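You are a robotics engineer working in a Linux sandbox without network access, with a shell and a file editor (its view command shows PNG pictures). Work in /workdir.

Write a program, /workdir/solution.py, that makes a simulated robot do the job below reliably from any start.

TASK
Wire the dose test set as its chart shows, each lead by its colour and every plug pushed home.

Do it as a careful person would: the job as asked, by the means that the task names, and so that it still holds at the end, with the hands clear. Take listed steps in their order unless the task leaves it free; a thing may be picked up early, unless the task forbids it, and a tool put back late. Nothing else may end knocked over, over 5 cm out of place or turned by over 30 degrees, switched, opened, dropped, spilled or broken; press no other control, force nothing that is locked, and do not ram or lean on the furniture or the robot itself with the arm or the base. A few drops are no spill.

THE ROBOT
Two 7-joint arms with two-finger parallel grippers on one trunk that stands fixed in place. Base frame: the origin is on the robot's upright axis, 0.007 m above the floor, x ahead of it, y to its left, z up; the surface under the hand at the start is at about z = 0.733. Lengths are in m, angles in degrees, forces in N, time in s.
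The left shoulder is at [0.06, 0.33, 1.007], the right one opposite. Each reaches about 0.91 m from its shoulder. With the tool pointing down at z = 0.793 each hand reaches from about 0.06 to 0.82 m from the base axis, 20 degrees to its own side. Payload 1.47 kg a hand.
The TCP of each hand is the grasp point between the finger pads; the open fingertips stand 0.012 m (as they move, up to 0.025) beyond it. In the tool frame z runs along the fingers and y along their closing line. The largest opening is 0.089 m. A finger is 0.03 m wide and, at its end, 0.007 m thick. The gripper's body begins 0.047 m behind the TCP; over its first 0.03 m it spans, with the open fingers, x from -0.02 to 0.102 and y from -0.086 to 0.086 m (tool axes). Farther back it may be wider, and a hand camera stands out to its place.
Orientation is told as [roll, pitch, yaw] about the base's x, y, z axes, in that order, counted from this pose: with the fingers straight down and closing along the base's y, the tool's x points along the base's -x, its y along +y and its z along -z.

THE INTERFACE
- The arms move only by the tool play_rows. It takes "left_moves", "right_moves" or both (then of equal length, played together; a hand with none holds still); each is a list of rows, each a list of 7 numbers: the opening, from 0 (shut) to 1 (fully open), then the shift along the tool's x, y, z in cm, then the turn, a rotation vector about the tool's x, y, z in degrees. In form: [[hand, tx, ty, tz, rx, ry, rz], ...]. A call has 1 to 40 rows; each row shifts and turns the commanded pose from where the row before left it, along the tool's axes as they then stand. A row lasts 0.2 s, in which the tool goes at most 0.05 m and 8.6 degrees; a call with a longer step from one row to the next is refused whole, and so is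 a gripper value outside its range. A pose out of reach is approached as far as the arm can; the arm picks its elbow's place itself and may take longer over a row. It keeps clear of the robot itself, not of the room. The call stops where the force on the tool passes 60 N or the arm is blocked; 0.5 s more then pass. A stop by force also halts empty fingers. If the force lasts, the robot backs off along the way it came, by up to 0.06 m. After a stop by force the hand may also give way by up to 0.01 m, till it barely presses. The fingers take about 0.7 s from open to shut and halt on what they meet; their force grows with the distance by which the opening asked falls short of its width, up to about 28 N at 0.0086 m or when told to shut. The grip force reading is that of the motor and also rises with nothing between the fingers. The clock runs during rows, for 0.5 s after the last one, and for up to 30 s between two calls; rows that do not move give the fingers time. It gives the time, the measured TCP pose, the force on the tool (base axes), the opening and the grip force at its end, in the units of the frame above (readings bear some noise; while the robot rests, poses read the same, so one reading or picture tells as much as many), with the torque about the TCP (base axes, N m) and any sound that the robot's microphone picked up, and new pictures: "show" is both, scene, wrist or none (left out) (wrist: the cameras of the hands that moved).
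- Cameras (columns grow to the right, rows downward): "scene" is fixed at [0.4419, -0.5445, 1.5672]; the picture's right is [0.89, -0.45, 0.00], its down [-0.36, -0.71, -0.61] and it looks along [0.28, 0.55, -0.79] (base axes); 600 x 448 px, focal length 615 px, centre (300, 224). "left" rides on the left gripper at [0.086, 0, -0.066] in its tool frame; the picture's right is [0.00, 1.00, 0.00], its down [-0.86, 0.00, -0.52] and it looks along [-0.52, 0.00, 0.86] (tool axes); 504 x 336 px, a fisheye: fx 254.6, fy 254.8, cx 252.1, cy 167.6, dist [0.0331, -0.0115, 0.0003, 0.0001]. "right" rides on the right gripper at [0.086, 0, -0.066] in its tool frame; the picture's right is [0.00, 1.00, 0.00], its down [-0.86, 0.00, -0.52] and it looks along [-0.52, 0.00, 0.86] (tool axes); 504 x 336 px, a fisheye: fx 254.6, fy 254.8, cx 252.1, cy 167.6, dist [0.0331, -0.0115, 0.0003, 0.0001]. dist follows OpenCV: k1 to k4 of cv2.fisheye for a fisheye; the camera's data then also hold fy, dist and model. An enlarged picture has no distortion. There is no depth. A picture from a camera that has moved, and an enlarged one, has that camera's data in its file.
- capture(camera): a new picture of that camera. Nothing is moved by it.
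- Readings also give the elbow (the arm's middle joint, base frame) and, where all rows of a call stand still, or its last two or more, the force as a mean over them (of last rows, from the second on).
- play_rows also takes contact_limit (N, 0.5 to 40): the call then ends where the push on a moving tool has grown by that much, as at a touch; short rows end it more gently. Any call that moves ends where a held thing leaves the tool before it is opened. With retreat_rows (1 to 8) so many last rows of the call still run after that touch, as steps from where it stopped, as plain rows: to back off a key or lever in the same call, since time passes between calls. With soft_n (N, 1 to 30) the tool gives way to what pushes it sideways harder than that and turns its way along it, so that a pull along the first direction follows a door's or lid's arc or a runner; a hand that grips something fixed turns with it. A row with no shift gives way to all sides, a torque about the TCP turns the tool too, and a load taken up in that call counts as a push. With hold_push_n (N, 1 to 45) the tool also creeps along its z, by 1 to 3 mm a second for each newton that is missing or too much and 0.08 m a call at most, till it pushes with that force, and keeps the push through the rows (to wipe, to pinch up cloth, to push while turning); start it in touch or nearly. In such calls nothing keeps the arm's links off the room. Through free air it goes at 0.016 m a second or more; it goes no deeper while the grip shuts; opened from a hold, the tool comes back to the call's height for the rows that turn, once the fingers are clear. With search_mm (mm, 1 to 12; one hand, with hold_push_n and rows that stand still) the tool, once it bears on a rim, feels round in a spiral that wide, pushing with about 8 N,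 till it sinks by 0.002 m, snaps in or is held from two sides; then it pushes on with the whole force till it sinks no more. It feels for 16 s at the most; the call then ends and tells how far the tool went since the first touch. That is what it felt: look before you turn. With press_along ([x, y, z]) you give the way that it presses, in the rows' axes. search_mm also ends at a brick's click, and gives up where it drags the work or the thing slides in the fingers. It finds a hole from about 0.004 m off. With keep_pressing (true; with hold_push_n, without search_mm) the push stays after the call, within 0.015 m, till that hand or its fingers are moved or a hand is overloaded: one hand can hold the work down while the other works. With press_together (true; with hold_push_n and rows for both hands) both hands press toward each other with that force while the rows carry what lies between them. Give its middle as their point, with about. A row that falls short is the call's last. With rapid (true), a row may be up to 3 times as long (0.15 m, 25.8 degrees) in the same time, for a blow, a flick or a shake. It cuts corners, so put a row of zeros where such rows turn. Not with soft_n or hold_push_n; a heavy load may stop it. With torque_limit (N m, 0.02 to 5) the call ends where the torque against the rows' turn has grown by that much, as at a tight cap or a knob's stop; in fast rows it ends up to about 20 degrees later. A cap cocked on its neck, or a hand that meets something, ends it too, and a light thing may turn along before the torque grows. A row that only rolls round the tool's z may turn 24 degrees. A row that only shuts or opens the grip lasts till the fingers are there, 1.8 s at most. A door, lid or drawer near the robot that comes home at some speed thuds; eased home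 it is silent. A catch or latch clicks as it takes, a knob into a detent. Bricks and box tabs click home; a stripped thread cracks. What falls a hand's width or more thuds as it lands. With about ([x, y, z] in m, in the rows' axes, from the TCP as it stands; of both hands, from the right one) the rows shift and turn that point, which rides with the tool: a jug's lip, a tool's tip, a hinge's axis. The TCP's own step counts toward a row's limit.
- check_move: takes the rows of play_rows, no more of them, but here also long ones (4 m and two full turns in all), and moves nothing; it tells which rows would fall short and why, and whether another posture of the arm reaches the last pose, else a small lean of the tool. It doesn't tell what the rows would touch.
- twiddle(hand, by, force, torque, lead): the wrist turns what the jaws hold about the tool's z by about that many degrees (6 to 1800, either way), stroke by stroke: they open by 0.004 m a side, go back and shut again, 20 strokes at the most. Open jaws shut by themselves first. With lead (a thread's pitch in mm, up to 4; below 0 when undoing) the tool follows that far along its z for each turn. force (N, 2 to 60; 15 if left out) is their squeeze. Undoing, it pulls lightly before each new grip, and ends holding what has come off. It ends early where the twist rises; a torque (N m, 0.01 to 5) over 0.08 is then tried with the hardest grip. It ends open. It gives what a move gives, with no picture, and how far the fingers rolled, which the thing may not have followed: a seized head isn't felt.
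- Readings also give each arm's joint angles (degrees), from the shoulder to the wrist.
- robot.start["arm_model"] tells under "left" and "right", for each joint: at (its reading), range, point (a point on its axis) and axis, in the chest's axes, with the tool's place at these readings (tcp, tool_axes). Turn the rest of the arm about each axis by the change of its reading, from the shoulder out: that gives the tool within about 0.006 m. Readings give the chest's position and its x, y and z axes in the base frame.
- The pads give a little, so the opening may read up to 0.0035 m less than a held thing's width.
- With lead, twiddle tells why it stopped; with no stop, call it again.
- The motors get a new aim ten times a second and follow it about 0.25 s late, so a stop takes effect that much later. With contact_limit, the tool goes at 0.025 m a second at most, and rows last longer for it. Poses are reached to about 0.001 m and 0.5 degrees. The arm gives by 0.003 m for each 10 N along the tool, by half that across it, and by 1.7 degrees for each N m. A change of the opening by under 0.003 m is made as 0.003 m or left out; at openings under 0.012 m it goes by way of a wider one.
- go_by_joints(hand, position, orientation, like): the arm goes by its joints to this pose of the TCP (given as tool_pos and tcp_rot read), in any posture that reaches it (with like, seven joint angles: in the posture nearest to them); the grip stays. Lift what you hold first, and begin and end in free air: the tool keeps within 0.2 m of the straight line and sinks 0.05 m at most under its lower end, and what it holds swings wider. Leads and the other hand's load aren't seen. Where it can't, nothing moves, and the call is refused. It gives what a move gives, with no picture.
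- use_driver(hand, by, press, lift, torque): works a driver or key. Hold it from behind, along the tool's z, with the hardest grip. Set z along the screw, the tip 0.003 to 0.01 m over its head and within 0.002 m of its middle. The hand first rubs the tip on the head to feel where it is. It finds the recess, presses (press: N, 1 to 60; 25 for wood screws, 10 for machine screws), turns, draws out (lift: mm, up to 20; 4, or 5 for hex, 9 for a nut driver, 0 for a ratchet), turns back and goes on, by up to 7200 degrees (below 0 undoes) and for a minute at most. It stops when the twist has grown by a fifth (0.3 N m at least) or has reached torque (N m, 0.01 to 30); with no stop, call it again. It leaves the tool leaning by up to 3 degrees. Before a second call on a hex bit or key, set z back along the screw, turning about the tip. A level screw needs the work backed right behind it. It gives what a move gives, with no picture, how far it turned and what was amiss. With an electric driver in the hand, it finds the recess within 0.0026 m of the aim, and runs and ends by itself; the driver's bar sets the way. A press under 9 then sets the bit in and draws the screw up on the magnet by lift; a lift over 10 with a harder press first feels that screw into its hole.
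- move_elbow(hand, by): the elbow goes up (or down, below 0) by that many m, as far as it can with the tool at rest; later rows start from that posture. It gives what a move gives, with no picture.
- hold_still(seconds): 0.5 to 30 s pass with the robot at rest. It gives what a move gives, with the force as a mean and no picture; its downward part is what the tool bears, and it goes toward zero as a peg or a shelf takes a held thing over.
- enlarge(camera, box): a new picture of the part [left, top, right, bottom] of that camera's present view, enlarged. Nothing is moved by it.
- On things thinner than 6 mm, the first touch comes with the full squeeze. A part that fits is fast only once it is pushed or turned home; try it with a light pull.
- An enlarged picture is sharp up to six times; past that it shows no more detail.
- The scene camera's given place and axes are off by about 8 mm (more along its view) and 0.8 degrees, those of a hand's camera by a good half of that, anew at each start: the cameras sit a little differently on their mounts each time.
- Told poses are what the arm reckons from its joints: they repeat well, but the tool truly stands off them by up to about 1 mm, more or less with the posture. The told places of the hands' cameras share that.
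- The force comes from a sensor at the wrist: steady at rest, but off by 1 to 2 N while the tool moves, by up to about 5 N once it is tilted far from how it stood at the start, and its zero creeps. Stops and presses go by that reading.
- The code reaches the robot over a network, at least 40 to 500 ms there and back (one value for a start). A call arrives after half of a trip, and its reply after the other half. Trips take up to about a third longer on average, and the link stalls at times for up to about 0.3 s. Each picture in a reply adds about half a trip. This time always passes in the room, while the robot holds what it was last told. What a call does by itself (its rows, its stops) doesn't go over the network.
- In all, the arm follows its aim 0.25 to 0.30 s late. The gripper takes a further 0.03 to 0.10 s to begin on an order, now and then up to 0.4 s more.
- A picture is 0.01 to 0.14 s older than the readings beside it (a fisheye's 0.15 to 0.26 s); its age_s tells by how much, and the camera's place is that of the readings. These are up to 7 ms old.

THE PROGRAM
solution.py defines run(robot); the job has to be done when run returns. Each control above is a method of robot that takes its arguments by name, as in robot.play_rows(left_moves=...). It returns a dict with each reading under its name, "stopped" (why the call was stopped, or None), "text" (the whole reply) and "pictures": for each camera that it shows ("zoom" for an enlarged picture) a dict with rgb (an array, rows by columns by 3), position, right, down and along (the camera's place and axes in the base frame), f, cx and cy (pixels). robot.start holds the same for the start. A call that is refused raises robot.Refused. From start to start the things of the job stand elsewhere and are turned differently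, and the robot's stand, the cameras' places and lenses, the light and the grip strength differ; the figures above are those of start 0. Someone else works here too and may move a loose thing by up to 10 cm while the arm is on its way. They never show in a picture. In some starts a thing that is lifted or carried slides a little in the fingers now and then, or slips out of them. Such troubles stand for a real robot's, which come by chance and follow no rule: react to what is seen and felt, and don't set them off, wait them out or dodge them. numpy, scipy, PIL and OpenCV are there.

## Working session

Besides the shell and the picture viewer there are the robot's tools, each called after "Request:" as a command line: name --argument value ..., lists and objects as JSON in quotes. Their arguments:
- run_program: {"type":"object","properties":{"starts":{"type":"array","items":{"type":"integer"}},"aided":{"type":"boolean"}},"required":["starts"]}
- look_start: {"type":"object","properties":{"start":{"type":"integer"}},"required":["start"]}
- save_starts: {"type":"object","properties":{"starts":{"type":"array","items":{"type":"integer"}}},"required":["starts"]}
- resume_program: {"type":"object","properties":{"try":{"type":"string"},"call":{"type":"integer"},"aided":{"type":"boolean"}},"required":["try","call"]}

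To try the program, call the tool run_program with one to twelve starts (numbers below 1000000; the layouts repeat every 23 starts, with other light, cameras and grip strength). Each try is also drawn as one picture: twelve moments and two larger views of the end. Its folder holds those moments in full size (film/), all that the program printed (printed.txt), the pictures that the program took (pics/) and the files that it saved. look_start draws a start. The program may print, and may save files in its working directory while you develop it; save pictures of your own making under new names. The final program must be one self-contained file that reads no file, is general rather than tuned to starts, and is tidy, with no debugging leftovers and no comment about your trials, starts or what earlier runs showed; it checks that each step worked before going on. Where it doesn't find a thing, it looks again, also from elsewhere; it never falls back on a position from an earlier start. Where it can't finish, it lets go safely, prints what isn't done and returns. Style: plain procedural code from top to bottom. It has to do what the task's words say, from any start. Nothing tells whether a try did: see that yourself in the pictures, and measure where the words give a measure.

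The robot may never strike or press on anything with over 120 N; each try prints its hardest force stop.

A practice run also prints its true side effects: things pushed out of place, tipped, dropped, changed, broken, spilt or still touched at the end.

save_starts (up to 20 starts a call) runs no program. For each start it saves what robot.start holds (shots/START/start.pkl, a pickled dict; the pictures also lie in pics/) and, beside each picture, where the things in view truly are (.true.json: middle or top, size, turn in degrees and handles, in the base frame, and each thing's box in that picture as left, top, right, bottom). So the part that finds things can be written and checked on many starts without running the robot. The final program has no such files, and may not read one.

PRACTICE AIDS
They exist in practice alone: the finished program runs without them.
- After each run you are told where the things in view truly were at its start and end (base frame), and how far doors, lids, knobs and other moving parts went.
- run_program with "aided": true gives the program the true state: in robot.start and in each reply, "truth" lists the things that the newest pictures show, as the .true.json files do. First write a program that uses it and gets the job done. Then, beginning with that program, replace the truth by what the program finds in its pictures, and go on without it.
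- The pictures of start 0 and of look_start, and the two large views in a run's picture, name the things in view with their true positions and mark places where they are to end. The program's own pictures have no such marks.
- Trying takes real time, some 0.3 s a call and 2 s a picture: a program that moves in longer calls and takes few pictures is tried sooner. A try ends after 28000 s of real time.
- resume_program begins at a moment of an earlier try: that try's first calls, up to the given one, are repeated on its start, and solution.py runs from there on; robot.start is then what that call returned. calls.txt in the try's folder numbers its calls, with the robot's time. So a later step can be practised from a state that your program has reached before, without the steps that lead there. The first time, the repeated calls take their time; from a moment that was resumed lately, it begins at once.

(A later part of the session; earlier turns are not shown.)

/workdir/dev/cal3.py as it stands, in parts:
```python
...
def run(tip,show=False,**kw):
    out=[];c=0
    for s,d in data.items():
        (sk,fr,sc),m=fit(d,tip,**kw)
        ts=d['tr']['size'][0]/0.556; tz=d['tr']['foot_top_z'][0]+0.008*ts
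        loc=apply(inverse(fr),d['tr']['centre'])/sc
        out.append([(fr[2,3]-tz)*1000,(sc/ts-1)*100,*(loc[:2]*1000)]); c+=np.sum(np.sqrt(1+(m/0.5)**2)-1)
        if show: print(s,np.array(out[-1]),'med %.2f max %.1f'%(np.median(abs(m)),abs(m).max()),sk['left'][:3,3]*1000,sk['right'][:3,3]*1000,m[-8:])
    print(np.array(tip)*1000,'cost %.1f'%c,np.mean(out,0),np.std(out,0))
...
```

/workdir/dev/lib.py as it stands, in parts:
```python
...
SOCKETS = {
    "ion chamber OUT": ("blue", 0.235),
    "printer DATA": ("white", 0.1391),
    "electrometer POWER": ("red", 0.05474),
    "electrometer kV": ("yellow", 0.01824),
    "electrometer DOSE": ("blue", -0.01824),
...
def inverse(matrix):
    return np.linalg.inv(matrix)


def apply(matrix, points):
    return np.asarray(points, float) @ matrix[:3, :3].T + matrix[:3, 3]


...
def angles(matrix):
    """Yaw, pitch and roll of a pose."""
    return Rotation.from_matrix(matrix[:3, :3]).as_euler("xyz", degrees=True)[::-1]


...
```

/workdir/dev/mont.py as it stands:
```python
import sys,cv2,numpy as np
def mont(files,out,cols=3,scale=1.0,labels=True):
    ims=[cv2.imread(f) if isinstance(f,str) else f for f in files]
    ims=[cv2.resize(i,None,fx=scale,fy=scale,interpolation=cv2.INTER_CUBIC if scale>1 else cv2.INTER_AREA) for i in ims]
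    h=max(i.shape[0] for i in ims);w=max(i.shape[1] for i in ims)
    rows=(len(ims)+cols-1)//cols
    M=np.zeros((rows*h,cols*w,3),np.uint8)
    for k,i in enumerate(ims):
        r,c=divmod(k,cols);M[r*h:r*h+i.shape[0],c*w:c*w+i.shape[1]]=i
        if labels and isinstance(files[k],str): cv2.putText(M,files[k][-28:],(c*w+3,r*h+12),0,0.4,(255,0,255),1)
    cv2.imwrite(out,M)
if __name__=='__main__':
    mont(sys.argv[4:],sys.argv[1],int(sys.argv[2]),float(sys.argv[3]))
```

Request:
run_program --starts '[0,1,2,3]' --aided true

```text
start 0: the program ran to its end; ended at 506 s after 226 calls; force stops 0; side effects: none; picture: runs/008_start0/film.png
truly, at the start (base frame, m): blue test lead middle [0.61, -0.001, 0.745]; blue plug middle [0.603, 0.179, 0.748], turned -58.0 degrees; blue plug middle [0.644, -0.219, 0.748], turned -174.0 degrees; red test lead middle [0.575, 0.005, 0.744]; red plug middle [0.553, 0.223, 0.748], turned 6.0 degrees; red plug middle [0.596, -0.213, 0.748], turned -174.0 degrees; white test lead middle [0.523, 0.014, 0.744]; white plug middle [0.505, 0.222, 0.747], turned -9.0 degrees; white plug middle [0.558, -0.187, 0.747], turned -169.0 degrees; yellow test lead middle [0.485, -0.004, 0.746]; yellow plug middle [0.459, 0.166, 0.748], turned -40.0 degrees; yellow plug middle [0.533, -0.189, 0.748], turned -131.0 degrees; dose test set middle [0.609, 0.009, 0.782], turned -84.0 degrees
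truly, at the end (base frame, m): blue test lead middle [0.602, 0.085, 0.766]; blue plug middle [0.656, 0.259, 0.783], turned 96.0 degrees; blue plug middle [0.682, -0.003, 0.783], turned -85.0 degrees; red test lead middle [0.604, -0.076, 0.762]; red plug middle [0.663, 0.071, 0.783], turned -85.0 degrees; red plug middle [0.693, -0.228, 0.783], turned -84.0 degrees; white test lead middle [0.562, 0.042, 0.759]; white plug middle [0.654, 0.158, 0.782], turned -84.0 degrees; white plug middle [0.673, -0.043, 0.784], turned -81.0 degrees; yellow test lead middle [0.579, -0.063, 0.766]; yellow plug middle [0.67, 0.034, 0.783], turned -85.0 degrees; yellow plug middle [0.686, -0.129, 0.783], turned -84.0 degrees; dose test set middle [0.61, 0.009, 0.782], turned -84.0 degrees
not done: [] 2

start 1: the program ran to its end; ended at 497 s after 206 calls; force stops 0; side effects: none; picture: runs/008_start1/film.png
truly, at the start (base frame, m): blue test lead middle [0.593, -0.079, 0.75]; blue plug middle [0.635, 0.119, 0.754], turned -58.0 degrees; blue plug middle [0.612, -0.301, 0.754], turned -177.0 degrees; red test lead middle [0.546, -0.071, 0.75]; red plug middle [0.54, 0.145, 0.754], turned 10.0 degrees; red plug middle [0.565, -0.281, 0.754], turned -153.0 degrees; white test lead middle [0.519, -0.068, 0.752]; white plug middle [0.478, 0.116, 0.753], turned 50.0 degrees; white plug middle [0.51, -0.264, 0.753], turned -133.0 degrees; yellow test lead middle [0.466, -0.081, 0.75]; yellow plug middle [0.445, 0.138, 0.754], turned 4.0 degrees; yellow plug middle [0.472, -0.301, 0.754], turned -177.0 degrees; dose test set middle [0.586, -0.074, 0.788], turned -87.0 degrees
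truly, at the end (base frame, m): blue test lead middle [0.579, 0.003, 0.769]; blue plug middle [0.638, 0.171, 0.788], turned -87.0 degrees; blue plug middle [0.671, -0.088, 0.789], turned -87.0 degrees; red test lead middle [0.591, -0.152, 0.767]; red plug middle [0.653, -0.014, 0.788], turned -85.0 degrees; red plug middle [0.67, -0.311, 0.789], turned -90.0 degrees; white test lead middle [0.555, -0.033, 0.763]; white plug middle [0.651, 0.075, 0.789], turned -90.0 degrees; white plug middle [0.661, -0.127, 0.788], turned -84.0 degrees; yellow test lead middle [0.582, -0.084, 0.773]; yellow plug middle [0.661, -0.051, 0.789], turned -88.0 degrees; yellow plug middle [0.67, -0.213, 0.789], turned -87.0 degrees; dose test set middle [0.601, -0.073, 0.788], turned -87.0 degrees
not done: [] 0

start 2: the program ran to its end; ended at 369 s after 163 calls; force stops 0; side effects: none; picture: runs/008_start2/film.png
truly, at the start (base frame, m): blue test lead middle [0.582, -0.054, 0.757]; blue plug middle [0.595, 0.156, 0.76], turned 6.0 degrees; blue plug middle [0.537, -0.244, 0.76], turned 133.0 degrees; red test lead middle [0.547, -0.018, 0.756]; red plug middle [0.536, 0.14, 0.76], turned 34.0 degrees; red plug middle [0.497, -0.188, 0.76], turned -176.0 degrees; white test lead middle [0.468, -0.028, 0.756]; white plug middle [0.481, 0.148, 0.759], turned -7.0 degrees; white plug middle [0.45, -0.201, 0.759], turned -168.0 degrees; yellow test lead middle [0.434, -0.037, 0.756]; yellow plug middle [0.427, 0.148, 0.76], turned 11.0 degrees; yellow plug middle [0.409, -0.225, 0.76], turned 171.0 degrees; dose test set middle [0.548, -0.046, 0.792], turned -94.0 degrees
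truly, at the end (base frame, m): blue test lead middle [0.463, -0.092, 0.756]; blue plug middle [0.53, 0.109, 0.76], turned -12.0 degrees; blue plug middle [0.373, -0.282, 0.76], turned 141.0 degrees; red test lead middle [0.413, -0.075, 0.782]; red plug middle [0.504, -0.042, 0.792], turned -108.0 degrees; red plug middle [0.308, -0.176, 0.761], turned -164.0 degrees; white test lead middle [0.401, -0.049, 0.772]; white plug middle [0.527, 0.037, 0.792], turned -112.0 degrees; white plug middle [0.472, -0.143, 0.792], turned -107.0 degrees; yellow test lead middle [0.371, -0.163, 0.783]; yellow plug middle [0.494, -0.076, 0.793], turned -108.0 degrees; yellow plug middle [0.449, -0.221, 0.792], turned -107.0 degrees; dose test set middle [0.436, -0.076, 0.792], turned -108.0 degrees
not done: ['ion chamber OUT', 'electrometer DOSE', 'battery OUT'] 1

start 3: the program ran to its end; ended at 475 s after 211 calls; force stops 1, the hardest at 60 N; side effects: none; picture: runs/008_start3/film.png
truly, at the start (base frame, m): blue test lead middle [0.625, -0.09, 0.758]; blue plug middle [0.637, 0.099, 0.762], turned 16.0 degrees; blue plug middle [0.67, -0.258, 0.762], turned -141.0 degrees; red test lead middle [0.576, -0.09, 0.758]; red plug middle [0.589, 0.096, 0.762], turned 18.0 degrees; red plug middle [0.59, -0.269, 0.762], turned -160.0 degrees; white test lead middle [0.541, -0.063, 0.759]; white plug middle [0.529, 0.131, 0.761], turned -18.0 degrees; white plug middle [0.511, -0.267, 0.761], turned 169.0 degrees; yellow test lead middle [0.502, -0.085, 0.758]; yellow plug middle [0.486, 0.12, 0.762], turned 2.0 degrees; yellow plug middle [0.488, -0.296, 0.762], turned 176.0 degrees; dose test set middle [0.608, -0.087, 0.794], turned -90.0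 degrees
truly, at the end (base frame, m): blue test lead middle [0.613, -0.085, 0.773]; blue plug middle [0.642, -0.07, 0.769], turned -63.0 degrees; blue plug middle [0.656, -0.236, 0.762], turned -162.0 degrees; red test lead middle [0.597, -0.18, 0.774]; red plug middle [0.667, -0.033, 0.794], turned -90.0 degrees; red plug middle [0.667, -0.316, 0.795], turned -91.0 degrees; white test lead middle [0.578, -0.077, 0.775]; white plug middle [0.667, 0.05, 0.795], turned -91.0 degrees; white plug middle [0.667, -0.14, 0.794], turned -89.0 degrees; yellow test lead middle [0.567, -0.174, 0.774]; yellow plug middle [0.669, -0.068, 0.795], turned -90.0 degrees; yellow plug middle [0.669, -0.223, 0.795], turned -90.0 degrees; dose test set middle [0.611, -0.086, 0.794], turned -90.0 degrees
not done: [] 1
```

```bash
cd /workdir && grep -v "\] \(blue\|red\|yellow\|white\|survey\|close\)\b" runs/008_start0/debug.txt | cut -c1-190
```

```text
[17] calibrated 23 16 8 0.183 [683.7  15.3 740.6] 5.479 1.042
[20] track 12 [-0.5  0.1  0.1] 1.262
[20] plans {'ion': 0.7, 'DOSE': 1.3, 'POWER': 0.9, 'bat': 0.9, 'kV': 0.7, 'kV ': 1.0, 'pri': 0.8, 'PRINT': 2.0}
[22] plug electrometer POWER 0.872 [-109.5  220.3] 88.5 0.83 left 14 0 4 1 0.757 0 0.708 0.816
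[27] closed 0.275 14.0 13.967 [-0.3 -0.1 -0.3]
[28] carried True None 0.014 [-0.3  0.1 -0.8]
[30] inhand electrometer POWER [0.  1.  0.5]
[33] aligned [-13.3   0.   -0.1] [-0.1 -0.2  0.1] [-0.5 -0.1 -0.9] None 
[34] contact [-7.3 -0.  -0.2] [-0.1 -0.3  0.1] [ 1.2 -0.3 -1.1] None : the force on the tool changed by as much
[35] search [-0.6  0.1  0.2] [0.1 0.7 1.8] [-0.4 -0.2 -1.5] snap : it sank and bears again, or is held from
[36] eased [-0.6  0.1  0.2] [0.1 0.7 1.8] [-0.7  0.2 -0.9] None 
[39] seated electrometer POWER True
[42] track 12 [-0.7  0.2  0.2] 1.221
[42] plans {'ion': 0.7, 'DOSE': 1.3, 'bat': 0.9, 'kV': 0.7, 'kV ': 0.9, 'pri': 0.8, 'PRINT': 1.9}
[44] plug electrometer kV 0.868 [-209.6  170.7] 43.0 0.662 left 14 0 4 1 0.757 0 0.528 0.849
[49] closed 0.375 14.0 13.967 [-0.4  0.1 -0.9]
[50] carried True None 0.014 [-0.4 -0.1 -0.9]
[52] inhand electrometer kV [0.  1.  0.7]
[53] aligned [-17.   -0.1  -0.1] [ 0.1 -0.1  0.1] [-0.3 -0.1 -0.9] None 
[54] contact [-9.1  0.2 -0.2] [ 0.  -0.2  0.1] [ 0.8 -0.3 -0.6] None : the force on the tool changed by as much
[55] push 10 [-2.   0.3  0. ] [-0.   0.3  0.3] [-7.6  1.   0.7] None 
[56] push 14 [1.4 0.4 0. ] [-0.2  0.8  0.3] [-12.2   0.5   0.2] snap 
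[57] eased [ 1.5  0.4 -0.1] [-0.2  0.4  0. ] [-2.5 -1.9 -3. ] None 
[60] seated electrometer kV True
[63] track 12 [-0.7 -0.1  0.3] 1.321
[63] plans {'ion': 0.7, 'DOSE': 1.3, 'bat': 1.1, 'kV ': 0.8, 'pri': 0.8, 'PRINT': 1.9}
[65] plug electrometer DOSE 0.876 [ -62.  -222.4] -93.0 1.22 right 5 7 4 1 0.875 0 0.769 0.904
[70] closed 0.153 14.4 13.967 [-0.2  0.2  0.7]
[71] carried True None 0.014 [0.3 0.1 0.7]
[73] inhand electrometer DOSE [ 0.  -0.7  0.6]
[75] aligned [-33.5   0.1   0.1] [0.2 0.1 0.4] [-0.1  0.4  0.2] None 
[76] contact [-16.6   0.1  -0.4] [ 0.2 -0.2  0.1] [ 1.4  1.2 -0.8] None d): the force on the tool changed by as mu
[77] push 10 [-9.9  0.5 -0.2] [0.1 0.4 0. ] [-9.9 -1.3  2.9] None 
[78] push 14 [-8.8  0.2  0. ] [ 0.3  0.8 -0. ] [-12.9  -0.2   2. ] None 
[79] push 18 [-6.7  0.4  0. ] [0.3 1.  0. ] [-17.6  -0.8   1.7] None 
[80] push 22 [-0.8  0.3 -0. ] [0.4 1.2 0. ] [-18.   -0.1   1.1] None 
[81] push 25 [ 2.   0.1 -0.1] [ 0.2  1.8 -0.1] [-24.7  -0.1   1.3] snap 
[82] eased [ 2.1 -0.  -0.4] [0.2 0.5 0.1] [-8.  -0.5  0.3] None 
[85] seated electrometer DOSE True
[88] track 12 [-0.7  0.1  0.2] 1.105
[88] plans {'ion': 0.9, 'bat': 0.8, 'kV ': 0.7, 'pri': 0.8, 'PRINT': 2.0}
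[90] plug printer DATA 0.809 [-156.2  224.3] 71.5 0.758 left 14 0 4 1 0.757 0 0.608 0.752
[96] closed 0.275 18.0 17.927 [ 0.   0.1 -0.4]
[97] carried True None 0.018 [-0.2 -0.1 -0.8]
[99] inhand printer DATA [0.  0.8 0.5]
[101] aligned [-12.5  -0.4  -0.3] [ 0.3 -0.4 -0.2] [-0.4 -0.3 -0.8] None 
[102] contact [-7.5 -0.5  0.4] [ 0.3 -0.5 -0.2] [ 0.5 -0.4 -0.2] None : the force on the tool changed by as much
[103] search [-0.1 -0.1  1.6] [-0.   1.5  0.7] [-0.9  0.2 -0.1] snap : it sank and bears again, or is held from
[104] eased [-0.1 -0.1  1.6] [-0.   1.5  0.7] [-0.6 -0.1 -0.8] None 
[107] seated printer DATA True
[110] track 12 [-0.6  0.2  0.2] 1.296
[110] plans {'ion': 0.9, 'bat': 0.8, 'kV ': 0.7, 'PRINT': 2.0}
[112] plug kV sensor OUT 0.859 [-170.9 -191. ] -47.0 0.724 right 14 0 4 1 0.757 0.0307 0.599 0.8
[115] SHORT right [ 4.4 -3.1  0.2] [0.1 0.4 0.8]
[118] closed 4.675 21.6 13.967 [-0.1  0.3  0.1]
[123] track 12 [-0.6  0.2  0.2] 1.306
[123] plans {'ion': 0.9, 'bat': 0.8, 'kV ': 0.7, 'PRINT': 2.1}
[125] plug ion chamber OUT 0.867 [-100.   197.7] 123.0 0.94 left 14 0 4 1 0.757 0 0.787 0.7
[130] closed -0.025 14.0 13.967 [-0.1 -0.1  0.5]
[131] carried True None 0.014 [ 0.1 -1.  -1.3]
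[133] inhand ion chamber OUT [0.  0.3 0.2]
[135] aligned [-33.7   0.3  -0.2] [-0.   0.1 -0.1] [-0.2 -0.6 -1. ] None 
[136] contact [-26.9   0.   -0.1] [-0.   0.1 -0.1] [-0.2 -0.4 -0.8] None : the force on the tool changed by as much
[137] search [-10.5   0.3   0.4] [0.1 0.7 0. ] [-0.8 -0.3 -0.6] None : it sank and bears again, or is held from
[138] push 10 [-9.7  0.1  0.8] [-0.   1.2  0.2] [-10.8   0.5   2. ] None 
[139] push 14 [-9.5  0.2  0.9] [-0.1  1.4  0.2] [-15.1   0.3   1.1] None 
[140] push 18 [-7.1  0.4  0.9] [-0.1  1.7  0.3] [-16.9   0.6   0.5] None 
[141] push 22 [1.  0.5 0.6] [-0.1  1.8  0.3] [-20.8   0.4   1.8] snap 
[142] eased [1.  0.4 0.3] [-0.1  1.1  0. ] [-4.6 -1.1 -3.8] None 
[145] seated ion chamber OUT True
[148] track 12 [-0.1  0.   0.2] 1.322
[148] plans {'bat': 1.5, 'kV ': 0.7, 'PRINT': 1.7}
[150] plug electrometer PRINT 0.848 [-142. -194.] -88.5 1.83 right 14 -7 2 1 0.488 0.23 0.767 0.861
[154] closed 0.194 18.4 17.927 [-1.1 -0.8  3.8]
[155] carried True None 0.018 [0.3 0.3 0.7]
[157] inhand electrometer PRINT [ 0.  -0.4  0.6]
[158] aligned [-13.   -0.2  -0.2] [ 0.3 -0.1 -0.3] [0.1 0.3 0.3] None 
[159] contact [-7.   0.1  0.5] [ 0.4 -0.3 -0.2] [1.6 0.5 1. ] None ): the force on the tool changed by as muc
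[160] search [-1.2 -1.   3. ] [ 1.4  6.8 -2.9] [-0.8 -0.3  1.3] None ): it sank and bears again, or is held fro
[161] push 10 [-1.2 -1.   3. ] [ 1.4  7.4 -3. ] [-11.9  -1.6   2.7] None 
[162] push 14 [-1.1 -1.   2.8] [ 1.2  7.7 -3.1] [-12.7  -1.3   1.7] None 
[163] push 18 [-0.8 -0.8  2.7] [ 1.1  8.2 -3.3] [-20.4  -1.4   3.2] None 
[164] push 22 [-0.7 -0.7  2.7] [ 1.1  8.6 -3.3] [-22.5  -0.3   1.9] None 
[165] push 25 [-0.7 -0.9  2.4] [ 1.   9.5 -3.6] [-26.6  -0.8   2.2] None 
[166] eased [-0.7 -1.1  1.9] [ 1.4  8.1 -3.7] [-9.7 -0.3  1. ] None 
[169] seated electrometer PRINT False
[172] track 12 [0.2 0.2 0. ] 1.074
[172] plans {'bat': 0.8, 'kV ': 0.7}
[174] plug battery OUT 0.876 [-115. -210.] -87.0 0.838 right 14 0 4 1 0.757 0 0.747 0.776
[176] SHORT right [ 1.5 -4.9  0.7] [-0.4 -0.1  0.8]
[176] closed 19.075 21.6 13.967 [0.4 0.3 0.8]
[181] track 12 [0.2 0.3 0.1] 1.138
[181] plans {'bat': 0.8, 'kV ': 0.7}
[183] plug kV sensor OUT 0.86 [-171.3 -191.4] -48.5 0.698 right 14 0 4 1 0.757 0 0.6 0.8
[187] closed 0.475 14.0 13.967 [0.5 0.6 0.5]
[188] carried True None 0.014 [0.4 0.2 0.1]
[190] inhand kV sensor OUT [ 0.  -0.2  0.8]
[192] aligned [-16.8   0.   -0.5] [-0.  -0.1 -0.1] [-0.  -0.1  0.1] None 
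[193] contact [-5.8 -0.3 -0.6] [ 0.  -0.2  0. ] [ 3.1  0.8 -1.2] None ): the force on the tool changed by as muc
[194] push 10 [-0.1 -0.2 -0.3] [ 0.1  0.4 -0.1] [-9.1 -0.3  2.7] None 
[195] push 14 [ 2.5 -0.2 -0. ] [-0.   0.8 -0.2] [-13.3  -0.4   2.1] snap 
[196] eased [ 2.4 -0.3 -0.1] [-0.   0.4 -0.1] [-2.4  0.7 -2.5] None 
[199] seated kV sensor OUT True
[202] track 12 [0.4 0.2 0.1] 1.202
[202] plans {'bat': 0.9}
[204] plug battery OUT 0.868 [-114.5 -210.4] -87.0 0.838 right 14 0 4 1 0.757 0 0.748 0.776
[209] closed 0.075 13.6 13.967 [0.2 0.3 0.5]
[210] carried True None 0.014 [0.2 0.4 0.1]
[212] inhand battery OUT [ 0.  -0.   0.7]
[215] aligned [-13.2  -0.3   0.3] [ 0.2 -0.4 -0.1] [0.1 0.4 0.2] None 
[216] contact [-4.1  0.1 -0.4] [ 0.2 -0.5 -0.1] [ 1.9  0.3 -1.2] None ): the force on the tool changed by as muc
[217] push 10 [-1.8 -0.  -0.1] [ 0.2  0.4 -0.1] [-12.1  -0.    3. ] None 
[218] push 14 [ 0.2  0.2 -0.1] [ 0.2  0.8 -0.1] [-13.3   0.2   1.4] None 
[219] push 18 [ 2.1  0.2 -0. ] [ 0.2  0.9 -0.1] [-17.    0.5   1.5] snap 
[220] eased [ 2.2  0.1 -0.3] [ 0.2  0.2 -0.1] [-5.3  0.5 -3.1] None 
[223] seated battery OUT True
[226] track 12 [0.3 0.2 0.1] 1.219
real 1094 cpu 24
```

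View /workdir/runs/008_start0/film.png

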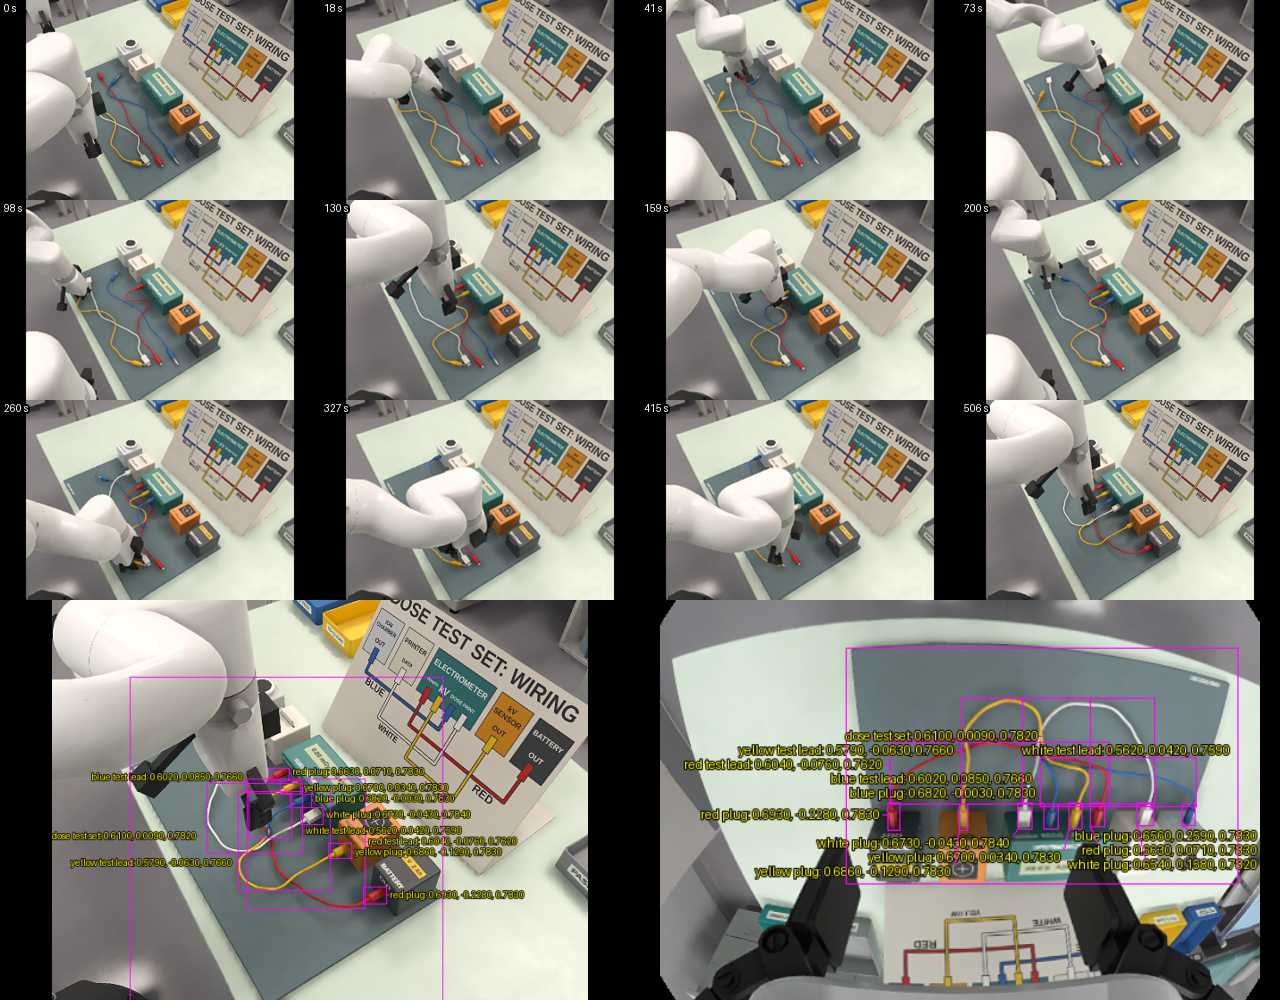

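```bash
cd /workdir; cat > dev/summ.py <<'E'
import sys,re,glob
for d in sys.argv[1:]:
    print('==',d)
    line=''
    for l in open(d+'/debug.txt'):
        l=l.rstrip(); m=re.match(r'\[(\d+)\] (\S+) ?(.*)',l)
        if not m: print(line); line=''; print(l); continue
        n,k,r=m.groups(); r=re.sub(r'\s+',' ',r).replace('[ ','[').replace('electrometer ','')
        if k in('blue','red','yellow','white','survey','close','plans','aligned','eased'): continue
        if k=='track':
            v=[abs(float(x)) for x in re.search(r'\[(.*)\]',r).group(1).split()]
            if max(v)>1.5: line+=' |TRACK '+r
            continue
        if k in('plug','calibrated'):
            if line: print(line)
            line=f'[{n}] '+r; continue
        if k=='closed': line+=' |cl '+' '.join(r.split()[:2])
        elif k=='carried': line+='' if r.startswith('True') else ' |CARRY '+r
        elif k=='inhand': line+=' |sk '+r[r.find('[')+3:] if '[' in r else ' |NOSOCKET'
        elif k in('contact','search','push'):
            b=re.findall(r'\[(.*?)\]',r); p=b[0].split(); a=b[1].split()
            line+=' |'+(k[0] if k!='push' else r.split()[0])+':'+p[0]+('*' if 'snap' in r else '')+('(%s;%s)'%(','.join(p[1:]),','.join(a)) if k=='search' else '')
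        elif k=='seated': line+=' => '+' '.join(r.split()[1+(not r.split()[1] in('True','False')):]).replace('OUT ','')
        else: line+=' |'+k.upper()+' '+r
    print(line)
E
python3 dev/summ.py runs/008_start[123]; grep -c . runs/008_start3/calls.txt; python3 - <<'E'
import pickle
log,D=pickle.load(open('/workdir/runs/008_start3/log.pkl','rb'))
for i,(n,k,r) in enumerate(log):
    if r.get('stopped') and 'as was asked' not in r['stopped'] and 'sank' not in r['stopped']: print(i,n,{a:b for a,b in k.items() if 'moves' not in a},r['stopped'])
    if r.get('heard') and r['heard']!='snap': print(i,r['heard'])
E
```

```text
== runs/008_start1
[17] 23 16 8 0.111 [660.1 -69.4 747.7] 3.532 1.032
[22] PRINT 0.865 [-160.6 -185.7] -48.5 0.678 right 14 0 4 1 0.757 0 0.535 0.754 |cl 0.953 18.0 |sk  0.4 0.5] |c:-7.6 |s:0.3*(0.,2.1;-0.1,2.6,-1.) => True
[43] POWER 0.865 [-106.5 222.3] 93.0 0.852 left 14 0 4 1 0.757 0 0.742 0.852 |cl 0.153 13.7 |sk  0.2 -0. ] |c:-6. |s:-2.1(-0.1,1.5;-0.7,3.9,0.3) |10:-1.9 |14:-1.8 |18:-1.7 |22:-1.5 |25:-1.3 => False
[70] kV sensor OUT 0.866 [-201.5 -218. ] -93.0 0.792 right 14 0 4 1 0.757 0 0.544 0.723 |cl -0.347 14.0 |sk  0.4 -0. ] |c:-10.8 |s:1.7*(-0.3,0.5;-0.,0.7,-0.4) => True
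[93] DOSE 0.879 [-61.5 -218. ] -91.5 1.194 right 5 7 4 1 0.876 0 0.699 0.817 |cl -0.261 14.0 |sk  0.6 0.1] |c:-15.7 |10:-5.7 |14:1.8* => True
[114] kV 0.879 [-201.5 213.3] 94.5 1.057 left 14 0 4 1 0.757 0.235 0.63 0.889 |cl 4.453 13.7 |sk  0.3 -0.1] |c:-6.4 |10:-2.6 |14:1.5* => True
[137] printer DATA 0.83 [-173.8 222.2] 133.0 0.938 left 14 0 4 1 0.757 0 0.698 0.776 |cl 0.453 18.0 |sk  0.4 0.5] |c:-4.8 |s:0.4(-1.6,1.3;1.8,1.6,2.9) |10:0.5 |14:3.* => True |TRACK 12 [2.1 -1. -0.4] 0.237
[162] battery OUT 0.854 [-110.7 -207.5] -61.5 0.739 right 14 0 4 1 0.757 0 0.629 0.716 |cl -0.047 14.4 |sk  1. -0.] |c:-7.3 |s:1.5(0.3,1.;-1.2,2.5,-4.2) |10:1.7 |14:9.4 => False |TRACK 12 [6.1 -0.7 1.2] 0.179
[186] ion chamber OUT 0.85 [-22.8 185.7] 30.0 1.435 left 5 -13 4 1 0.571 0 0.738 0.747 |cl 0.269 14.0 |sk  1.1 -0.4] |c:-18.4 |10:-17.1 |14:-9.8 |18:14.6 => False |TRACK 12 [6.6 0.4 -1.1] 0.14
real 1128 cpu 19

== runs/008_start2
[17] 24 16 8 0.158 [616.5 -50.8 754.7] -3.714 0.961
[22] PRINT 0.753 [-157.4 -161. ] -75.5 0.749 right 14 0 4 1 0.757 0 0.546 0.704 |cl -0.468 16.8 |sk  0.5 0.2] |c:-7. |s:-2.9(0.1,1.7;-0.3,2.,-0.4) |10:-2.7 |14:1.1* => True
[44] POWER 0.867 [-93.8 186.1] 127.0 0.977 left 14 0 4 1 0.703 0 0.775 0.784 |cl 0.432 12.7 |sk  0.3 -0.5] |c:-6.2 |s:-1.5(1.4,0.2;-3.4,3.2,0.5) |10:-1.4 |14:-1.3 |18:0.2 |22:2.8* => True
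[69] kV 0.865 [-202.2 184.8] 105.5 0.87 left 14 0 4 1 0.703 0 0.598 0.813 |cl -0.768 12.7 |sk  0.2 -0.3] |c:-10.6 |s:-5.3(0.,1.5;0.3,0.2,-0.4) |10:-3.6 |14:-2.4 |18:-1.4 |22:0.4 |25:0.8 => False |TRACK 11 [1.6 -0.4 0. ] 0.156
[97] printer DATA 0.732 [-147.5 191.7] 87.0 0.805 left 14 0 4 1 0.757 0 0.637 0.728 |cl 0.332 16.8 |sk  0.7 -0.1] |c:-6.1 |s:-1.8(1.3,3.3;-3.7,6.5,-0.2) |10:-1.7 |14:-1.8 |18:-1.6 |22:-1.4 |25:4.3 => False |TRACK 11 [4.4 0. -0.5] 0.099
[124] kV sensor OUT 0.868 [-200.8 -188.7] -70.0 0.789 right 14 0 4 1 0.703 0.0483 0.461 0.654 |cl -0.768 12.7 |sk  0.5 -0.2] |c:-11.5 |s:-4.4(0.1,2.;0.7,1.3,-0.3) |10:-3.8 |14:-3.3 |18:-2.9 |22:1.* => True
[150] battery OUT 0.863 [-113.1 -146.3] -81.5 0.821 right 14 0 4 1 0.703 0 0.634 0.613 |cl 0.732 12.7 |CARRY False stopped in row 12 (right hand): the force on the tool changed by as much as was asked; the commanded pose now lies on the row's line, as far along as the tool got 0.013 [1.6 4.5 -1.5]
real 942 cpu 19

== runs/008_start3
[17] 24 16 8 0.27 [678.4 -86.9 756.4] 0.325 0.977
[22] POWER 0.87 [-88.4 184.5] 107.0 0.943 left 14 0 4 1 0.72 0 0.862 0.895 |cl -0.092 12.9 |sk  -1. 0.2] |c:-7.4 |s:1.6*(0.2,0.7;0.1,1.4,0.4) => True
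[43] PRINT 0.806 [-169.5 -179.1] -103.0 0.921 right 14 0 4 1 0.757 0.076 0.638 0.772 |cl 0.308 17.3 |sk  1.2 -0.4] |c:-7.1 |s:-0.6(0.3,3.3;0.3,0.8,-0.) |10:1.5* => True
[65] kV 0.872 [-191.5 207. ] 93.0 0.855 left 14 0 4 1 0.72 0 0.686 0.928 |cl -0.092 13.1 |sk  -0.7 0.2] |c:-6.3 |10:-3.7 |14:1.1* => True
[88] printer DATA 0.835 [-147.2 221.2] 73.0 0.788 left 14 0 4 1 0.757 0 0.697 0.828 |cl 0.608 16.8 |sk  -0.3 -0.3] |SHORT left [4.5 -2.8 0.8] [0.4 0.6 -0. ] |c:-6.3 |s:2.4*(-0.4,2.6;0.3,1.1,0.7) => True
[110] kV sensor OUT 0.87 [-192.6 -219.5] -67.0 0.741 right 14 0 4 1 0.72 0 0.521 0.739 |cl 0.708 13.1 |sk  0.7 0. ] |c:-10.4 |s:2.1*(0.3,1.7;0.4,1.3,-0.1) => True
[131] battery OUT 0.858 [-88.9 -183.5] -64.5 0.784 right 14 0 4 1 0.72 0 0.686 0.724 |cl 0.508 13.1 |sk  0.5 -0. ] |c:-6.1 |s:2.8*(0.5,1.1;0.,0.3,0.2) => True
[153] ion chamber OUT 0.866 [-38. 177.6] 104.0 1.688 left 5 -13 4 1 0.526 0 0.816 0.804 |SHORT left [-3.8 -2.3 3. ] [-0.3 -0.7 0.3] |cl 1.506 9.7
[166] ion chamber OUT 0.864 [-38.7 177.7] 103.0 1.685 left 5 -13 4 1 0.526 0 0.813 0.804 |cl -0.094 12.9 |sk  -0.1 -0.1] |c:-18.3 |10:8.3 => False |TRACK 12 [3.3 -0.3 -0.5] 0.969
[187] DOSE 0.847 [-70.7 276.3] 57.0 1.065 left 14 0 4 1 0.72 0 0.743 0.965 |cl 0.008 13.6 |sk  0.2 -0. ] |c:-26.2 |s:3.1(2.5,5.2;-0.1,7.9,-0.2) |10:3.1 |14:3.1 |18:3.1 |22:3.1 |25:3.1 => False
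real 1041 cpu 20

211
159 play_rows {} stopped in row 2 (left hand): the force on the tool passed its limit at 60 N (the readings are from after the stop); the commanded pose is now the measured one
177 play_rows {'contact_limit': 3} stopped in row 8 (left hand): the held thing left the tool; the commanded pose is now the measured one
```

```bash
cd /workdir && cat > dev/inhand0.py <<'E'
import pickle,sys,cv2,glob
sys.path.insert(0,'dev')
from lib import *
from mont import mont
np.set_printoptions(precision=1,suppress=True,linewidth=200)
FR={'blue':.005,'red':.016,'white':.016,'yellow':.0135}
def true_near(log,n,colour,p):
    T=[t for t in log[n][2].get('truth',[]) if t['name']==colour+' plug']
    return min(T,key=lambda t:np.linalg.norm(np.array(t['centre'])-p),default=None)
if __name__=='__main__':
  ims=[]
  for d in sys.argv[1:]:
    log,D=pickle.load(open(d+'/log.pkl','rb'))
    for n,tag,x in D:
        if tag!='inhand': continue
        v,job=x['view'],x['job']; c=SOCKETS[x['name']][0]; sc=job['scale']
        tool=v['told']@inverse(job['mount'][v['hand']]); P=tool@x['held']
        t=true_near(log,n,c,P[:3,3]); 
        e=apply(inverse(P),t['centre'])-[.015*sc-FR[c]*sc/1.04,0,0]
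        print(d[-6:],n,x['name'][-8:],e*1000,t['yaw'],t['tilt'],t['foot_top_z'],angles(P))
        im=v['rgb'][:,:,::-1].copy(); cv2.putText(im,d[-1]+' %d'%n,(5,50),0,2,(255,0,255),3); ims.append(im)
  mont(ims,'view/inhand.png',8,0.36)
E
python3 dev/inhand0.py runs/008_start*
```

```text
start0 30 er POWER [-0.2 -0.5  1.2] -84.0 90 [0.767, 0.781] [ 5.4 -0.2  0.1]
start0 52 meter kV [-0.9 -0.8  1.2] -84.0 90 [0.766, 0.78] [ 5.5 -0.1  0.2]
start0 73 ter DOSE [-1.8  1.6  0.9] -85.0 90 [0.764, 0.78] [5.6 0.1 0.4]
start0 99 ter DATA [-0.3 -0.4 -0.5] -84.0 90 [0.769, 0.781] [ 5.7 -0.4 -0.2]
start0 133 mber OUT [-0.2 -0.9  0.9] 96.0 90 [0.766, 0.78] [ 5.5  0.1 -0.1]
start0 157 er PRINT [-0.3  1.8 -0.4] -84.0 90 [0.764, 0.778] [ 5.8 -0.1 -0.3]
start0 190 nsor OUT [-1.   1.5  0.2] -84.0 91 [0.766, 0.78] [ 5.4 -0.2 -0.1]
start0 212 tery OUT [-0.4  1.9  0.2] -85.0 90 [0.767, 0.782] [ 5.6 -0.4 -0.1]
start1 30 er PRINT [-0.9 -0.2 -2.2] -87.0 90 [0.77, 0.782] [ 3.3  0.1 -0.3]
start1 52 er POWER [ 0.3  0.2 -0.2] -86.0 90 [0.771, 0.785] [3.8 0.1 0.2]
start1 79 nsor OUT [-0.6 -0.2 -0. ] -87.0 90 [0.771, 0.786] [ 3.5  0.2 -0. ]
start1 100 ter DOSE [-0.5 -1.2 -0.7] -87.0 90 [0.77, 0.785] [ 3.6 -0.   0.2]
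start1 124 meter kV [ 0.4  0.  -0.7] -86.0 90 [0.771, 0.785] [ 3.5 -0.1 -0.3]
start1 146 ter DATA [ 0.3 -0.1 -1.1] -86.0 90 [0.773, 0.785] [ 3.9 -0.5 -0.3]
start1 171 tery OUT [-1.  -0.1 -0.8] -86.0 91 [0.772, 0.788] [ 3.  -0.7  0.1]
start1 193 mber OUT [-1.9  0.1 -1.6] -82.0 88 [0.767, 0.787] [ 4.4 -0.1 -0.1]
start2 29 er PRINT [-0.  -0.5 -2.5] -94.0 90 [0.775, 0.786] [-3.7 -0.2 -0. ]
start2 52 er POWER [-0.3  0.3 -1. ] -93.0 90 [0.775, 0.788] [-3.7 -0.1  0. ]
start2 78 meter kV [-0.1  0.2 -1.6] -93.0 90 [0.776, 0.789] [-3.4 -0.2 -0.1]
start2 105 ter DATA [ 0.2  0.1 -2.2] -94.0 90 [0.777, 0.789] [-3.9 -0.4 -0.2]
start2 133 nsor OUT [-0.2  0.4 -1.6] -94.0 90 [0.777, 0.79] [-3.9 -0.2 -0. ]
start3 30 er POWER [-1.4  0.8 -2.3] -89.0 90 [0.777, 0.79] [ 0.5  0.  -0. ]
start3 50 er PRINT [-1.3 -1.1 -2.5] -90.0 90 [0.777, 0.789] [0.2 0.  0.1]
start3 74 meter kV [-0.8  0.3 -2.6] -90.0 93 [0.776, 0.792] [ 0.  -0.  -0.5]
start3 97 ter DATA [-1.9  0.8 -2.2] -89.0 91 [0.778, 0.791] [ 0.6 -0.6 -0.1]
start3 118 nsor OUT [-1.3 -0.5 -1.9] -90.0 90 [0.777, 0.791] [ 0.3 -0.3  0.5]
start3 139 tery OUT [-1.8 -0.9 -1. ] -90.0 90 [0.776, 0.789] [ 0.5 -0.3  0.1]
start3 174 mber OUT [-2.4  1.4 -1.4] -88.0 91 [0.777, 0.795] [ 0.7 -0.4  0.3]
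start3 196 ter DOSE [-2.1  0.  -4.7] -90.0 78 [0.767, 0.795] [-0.  0. -0.]
```

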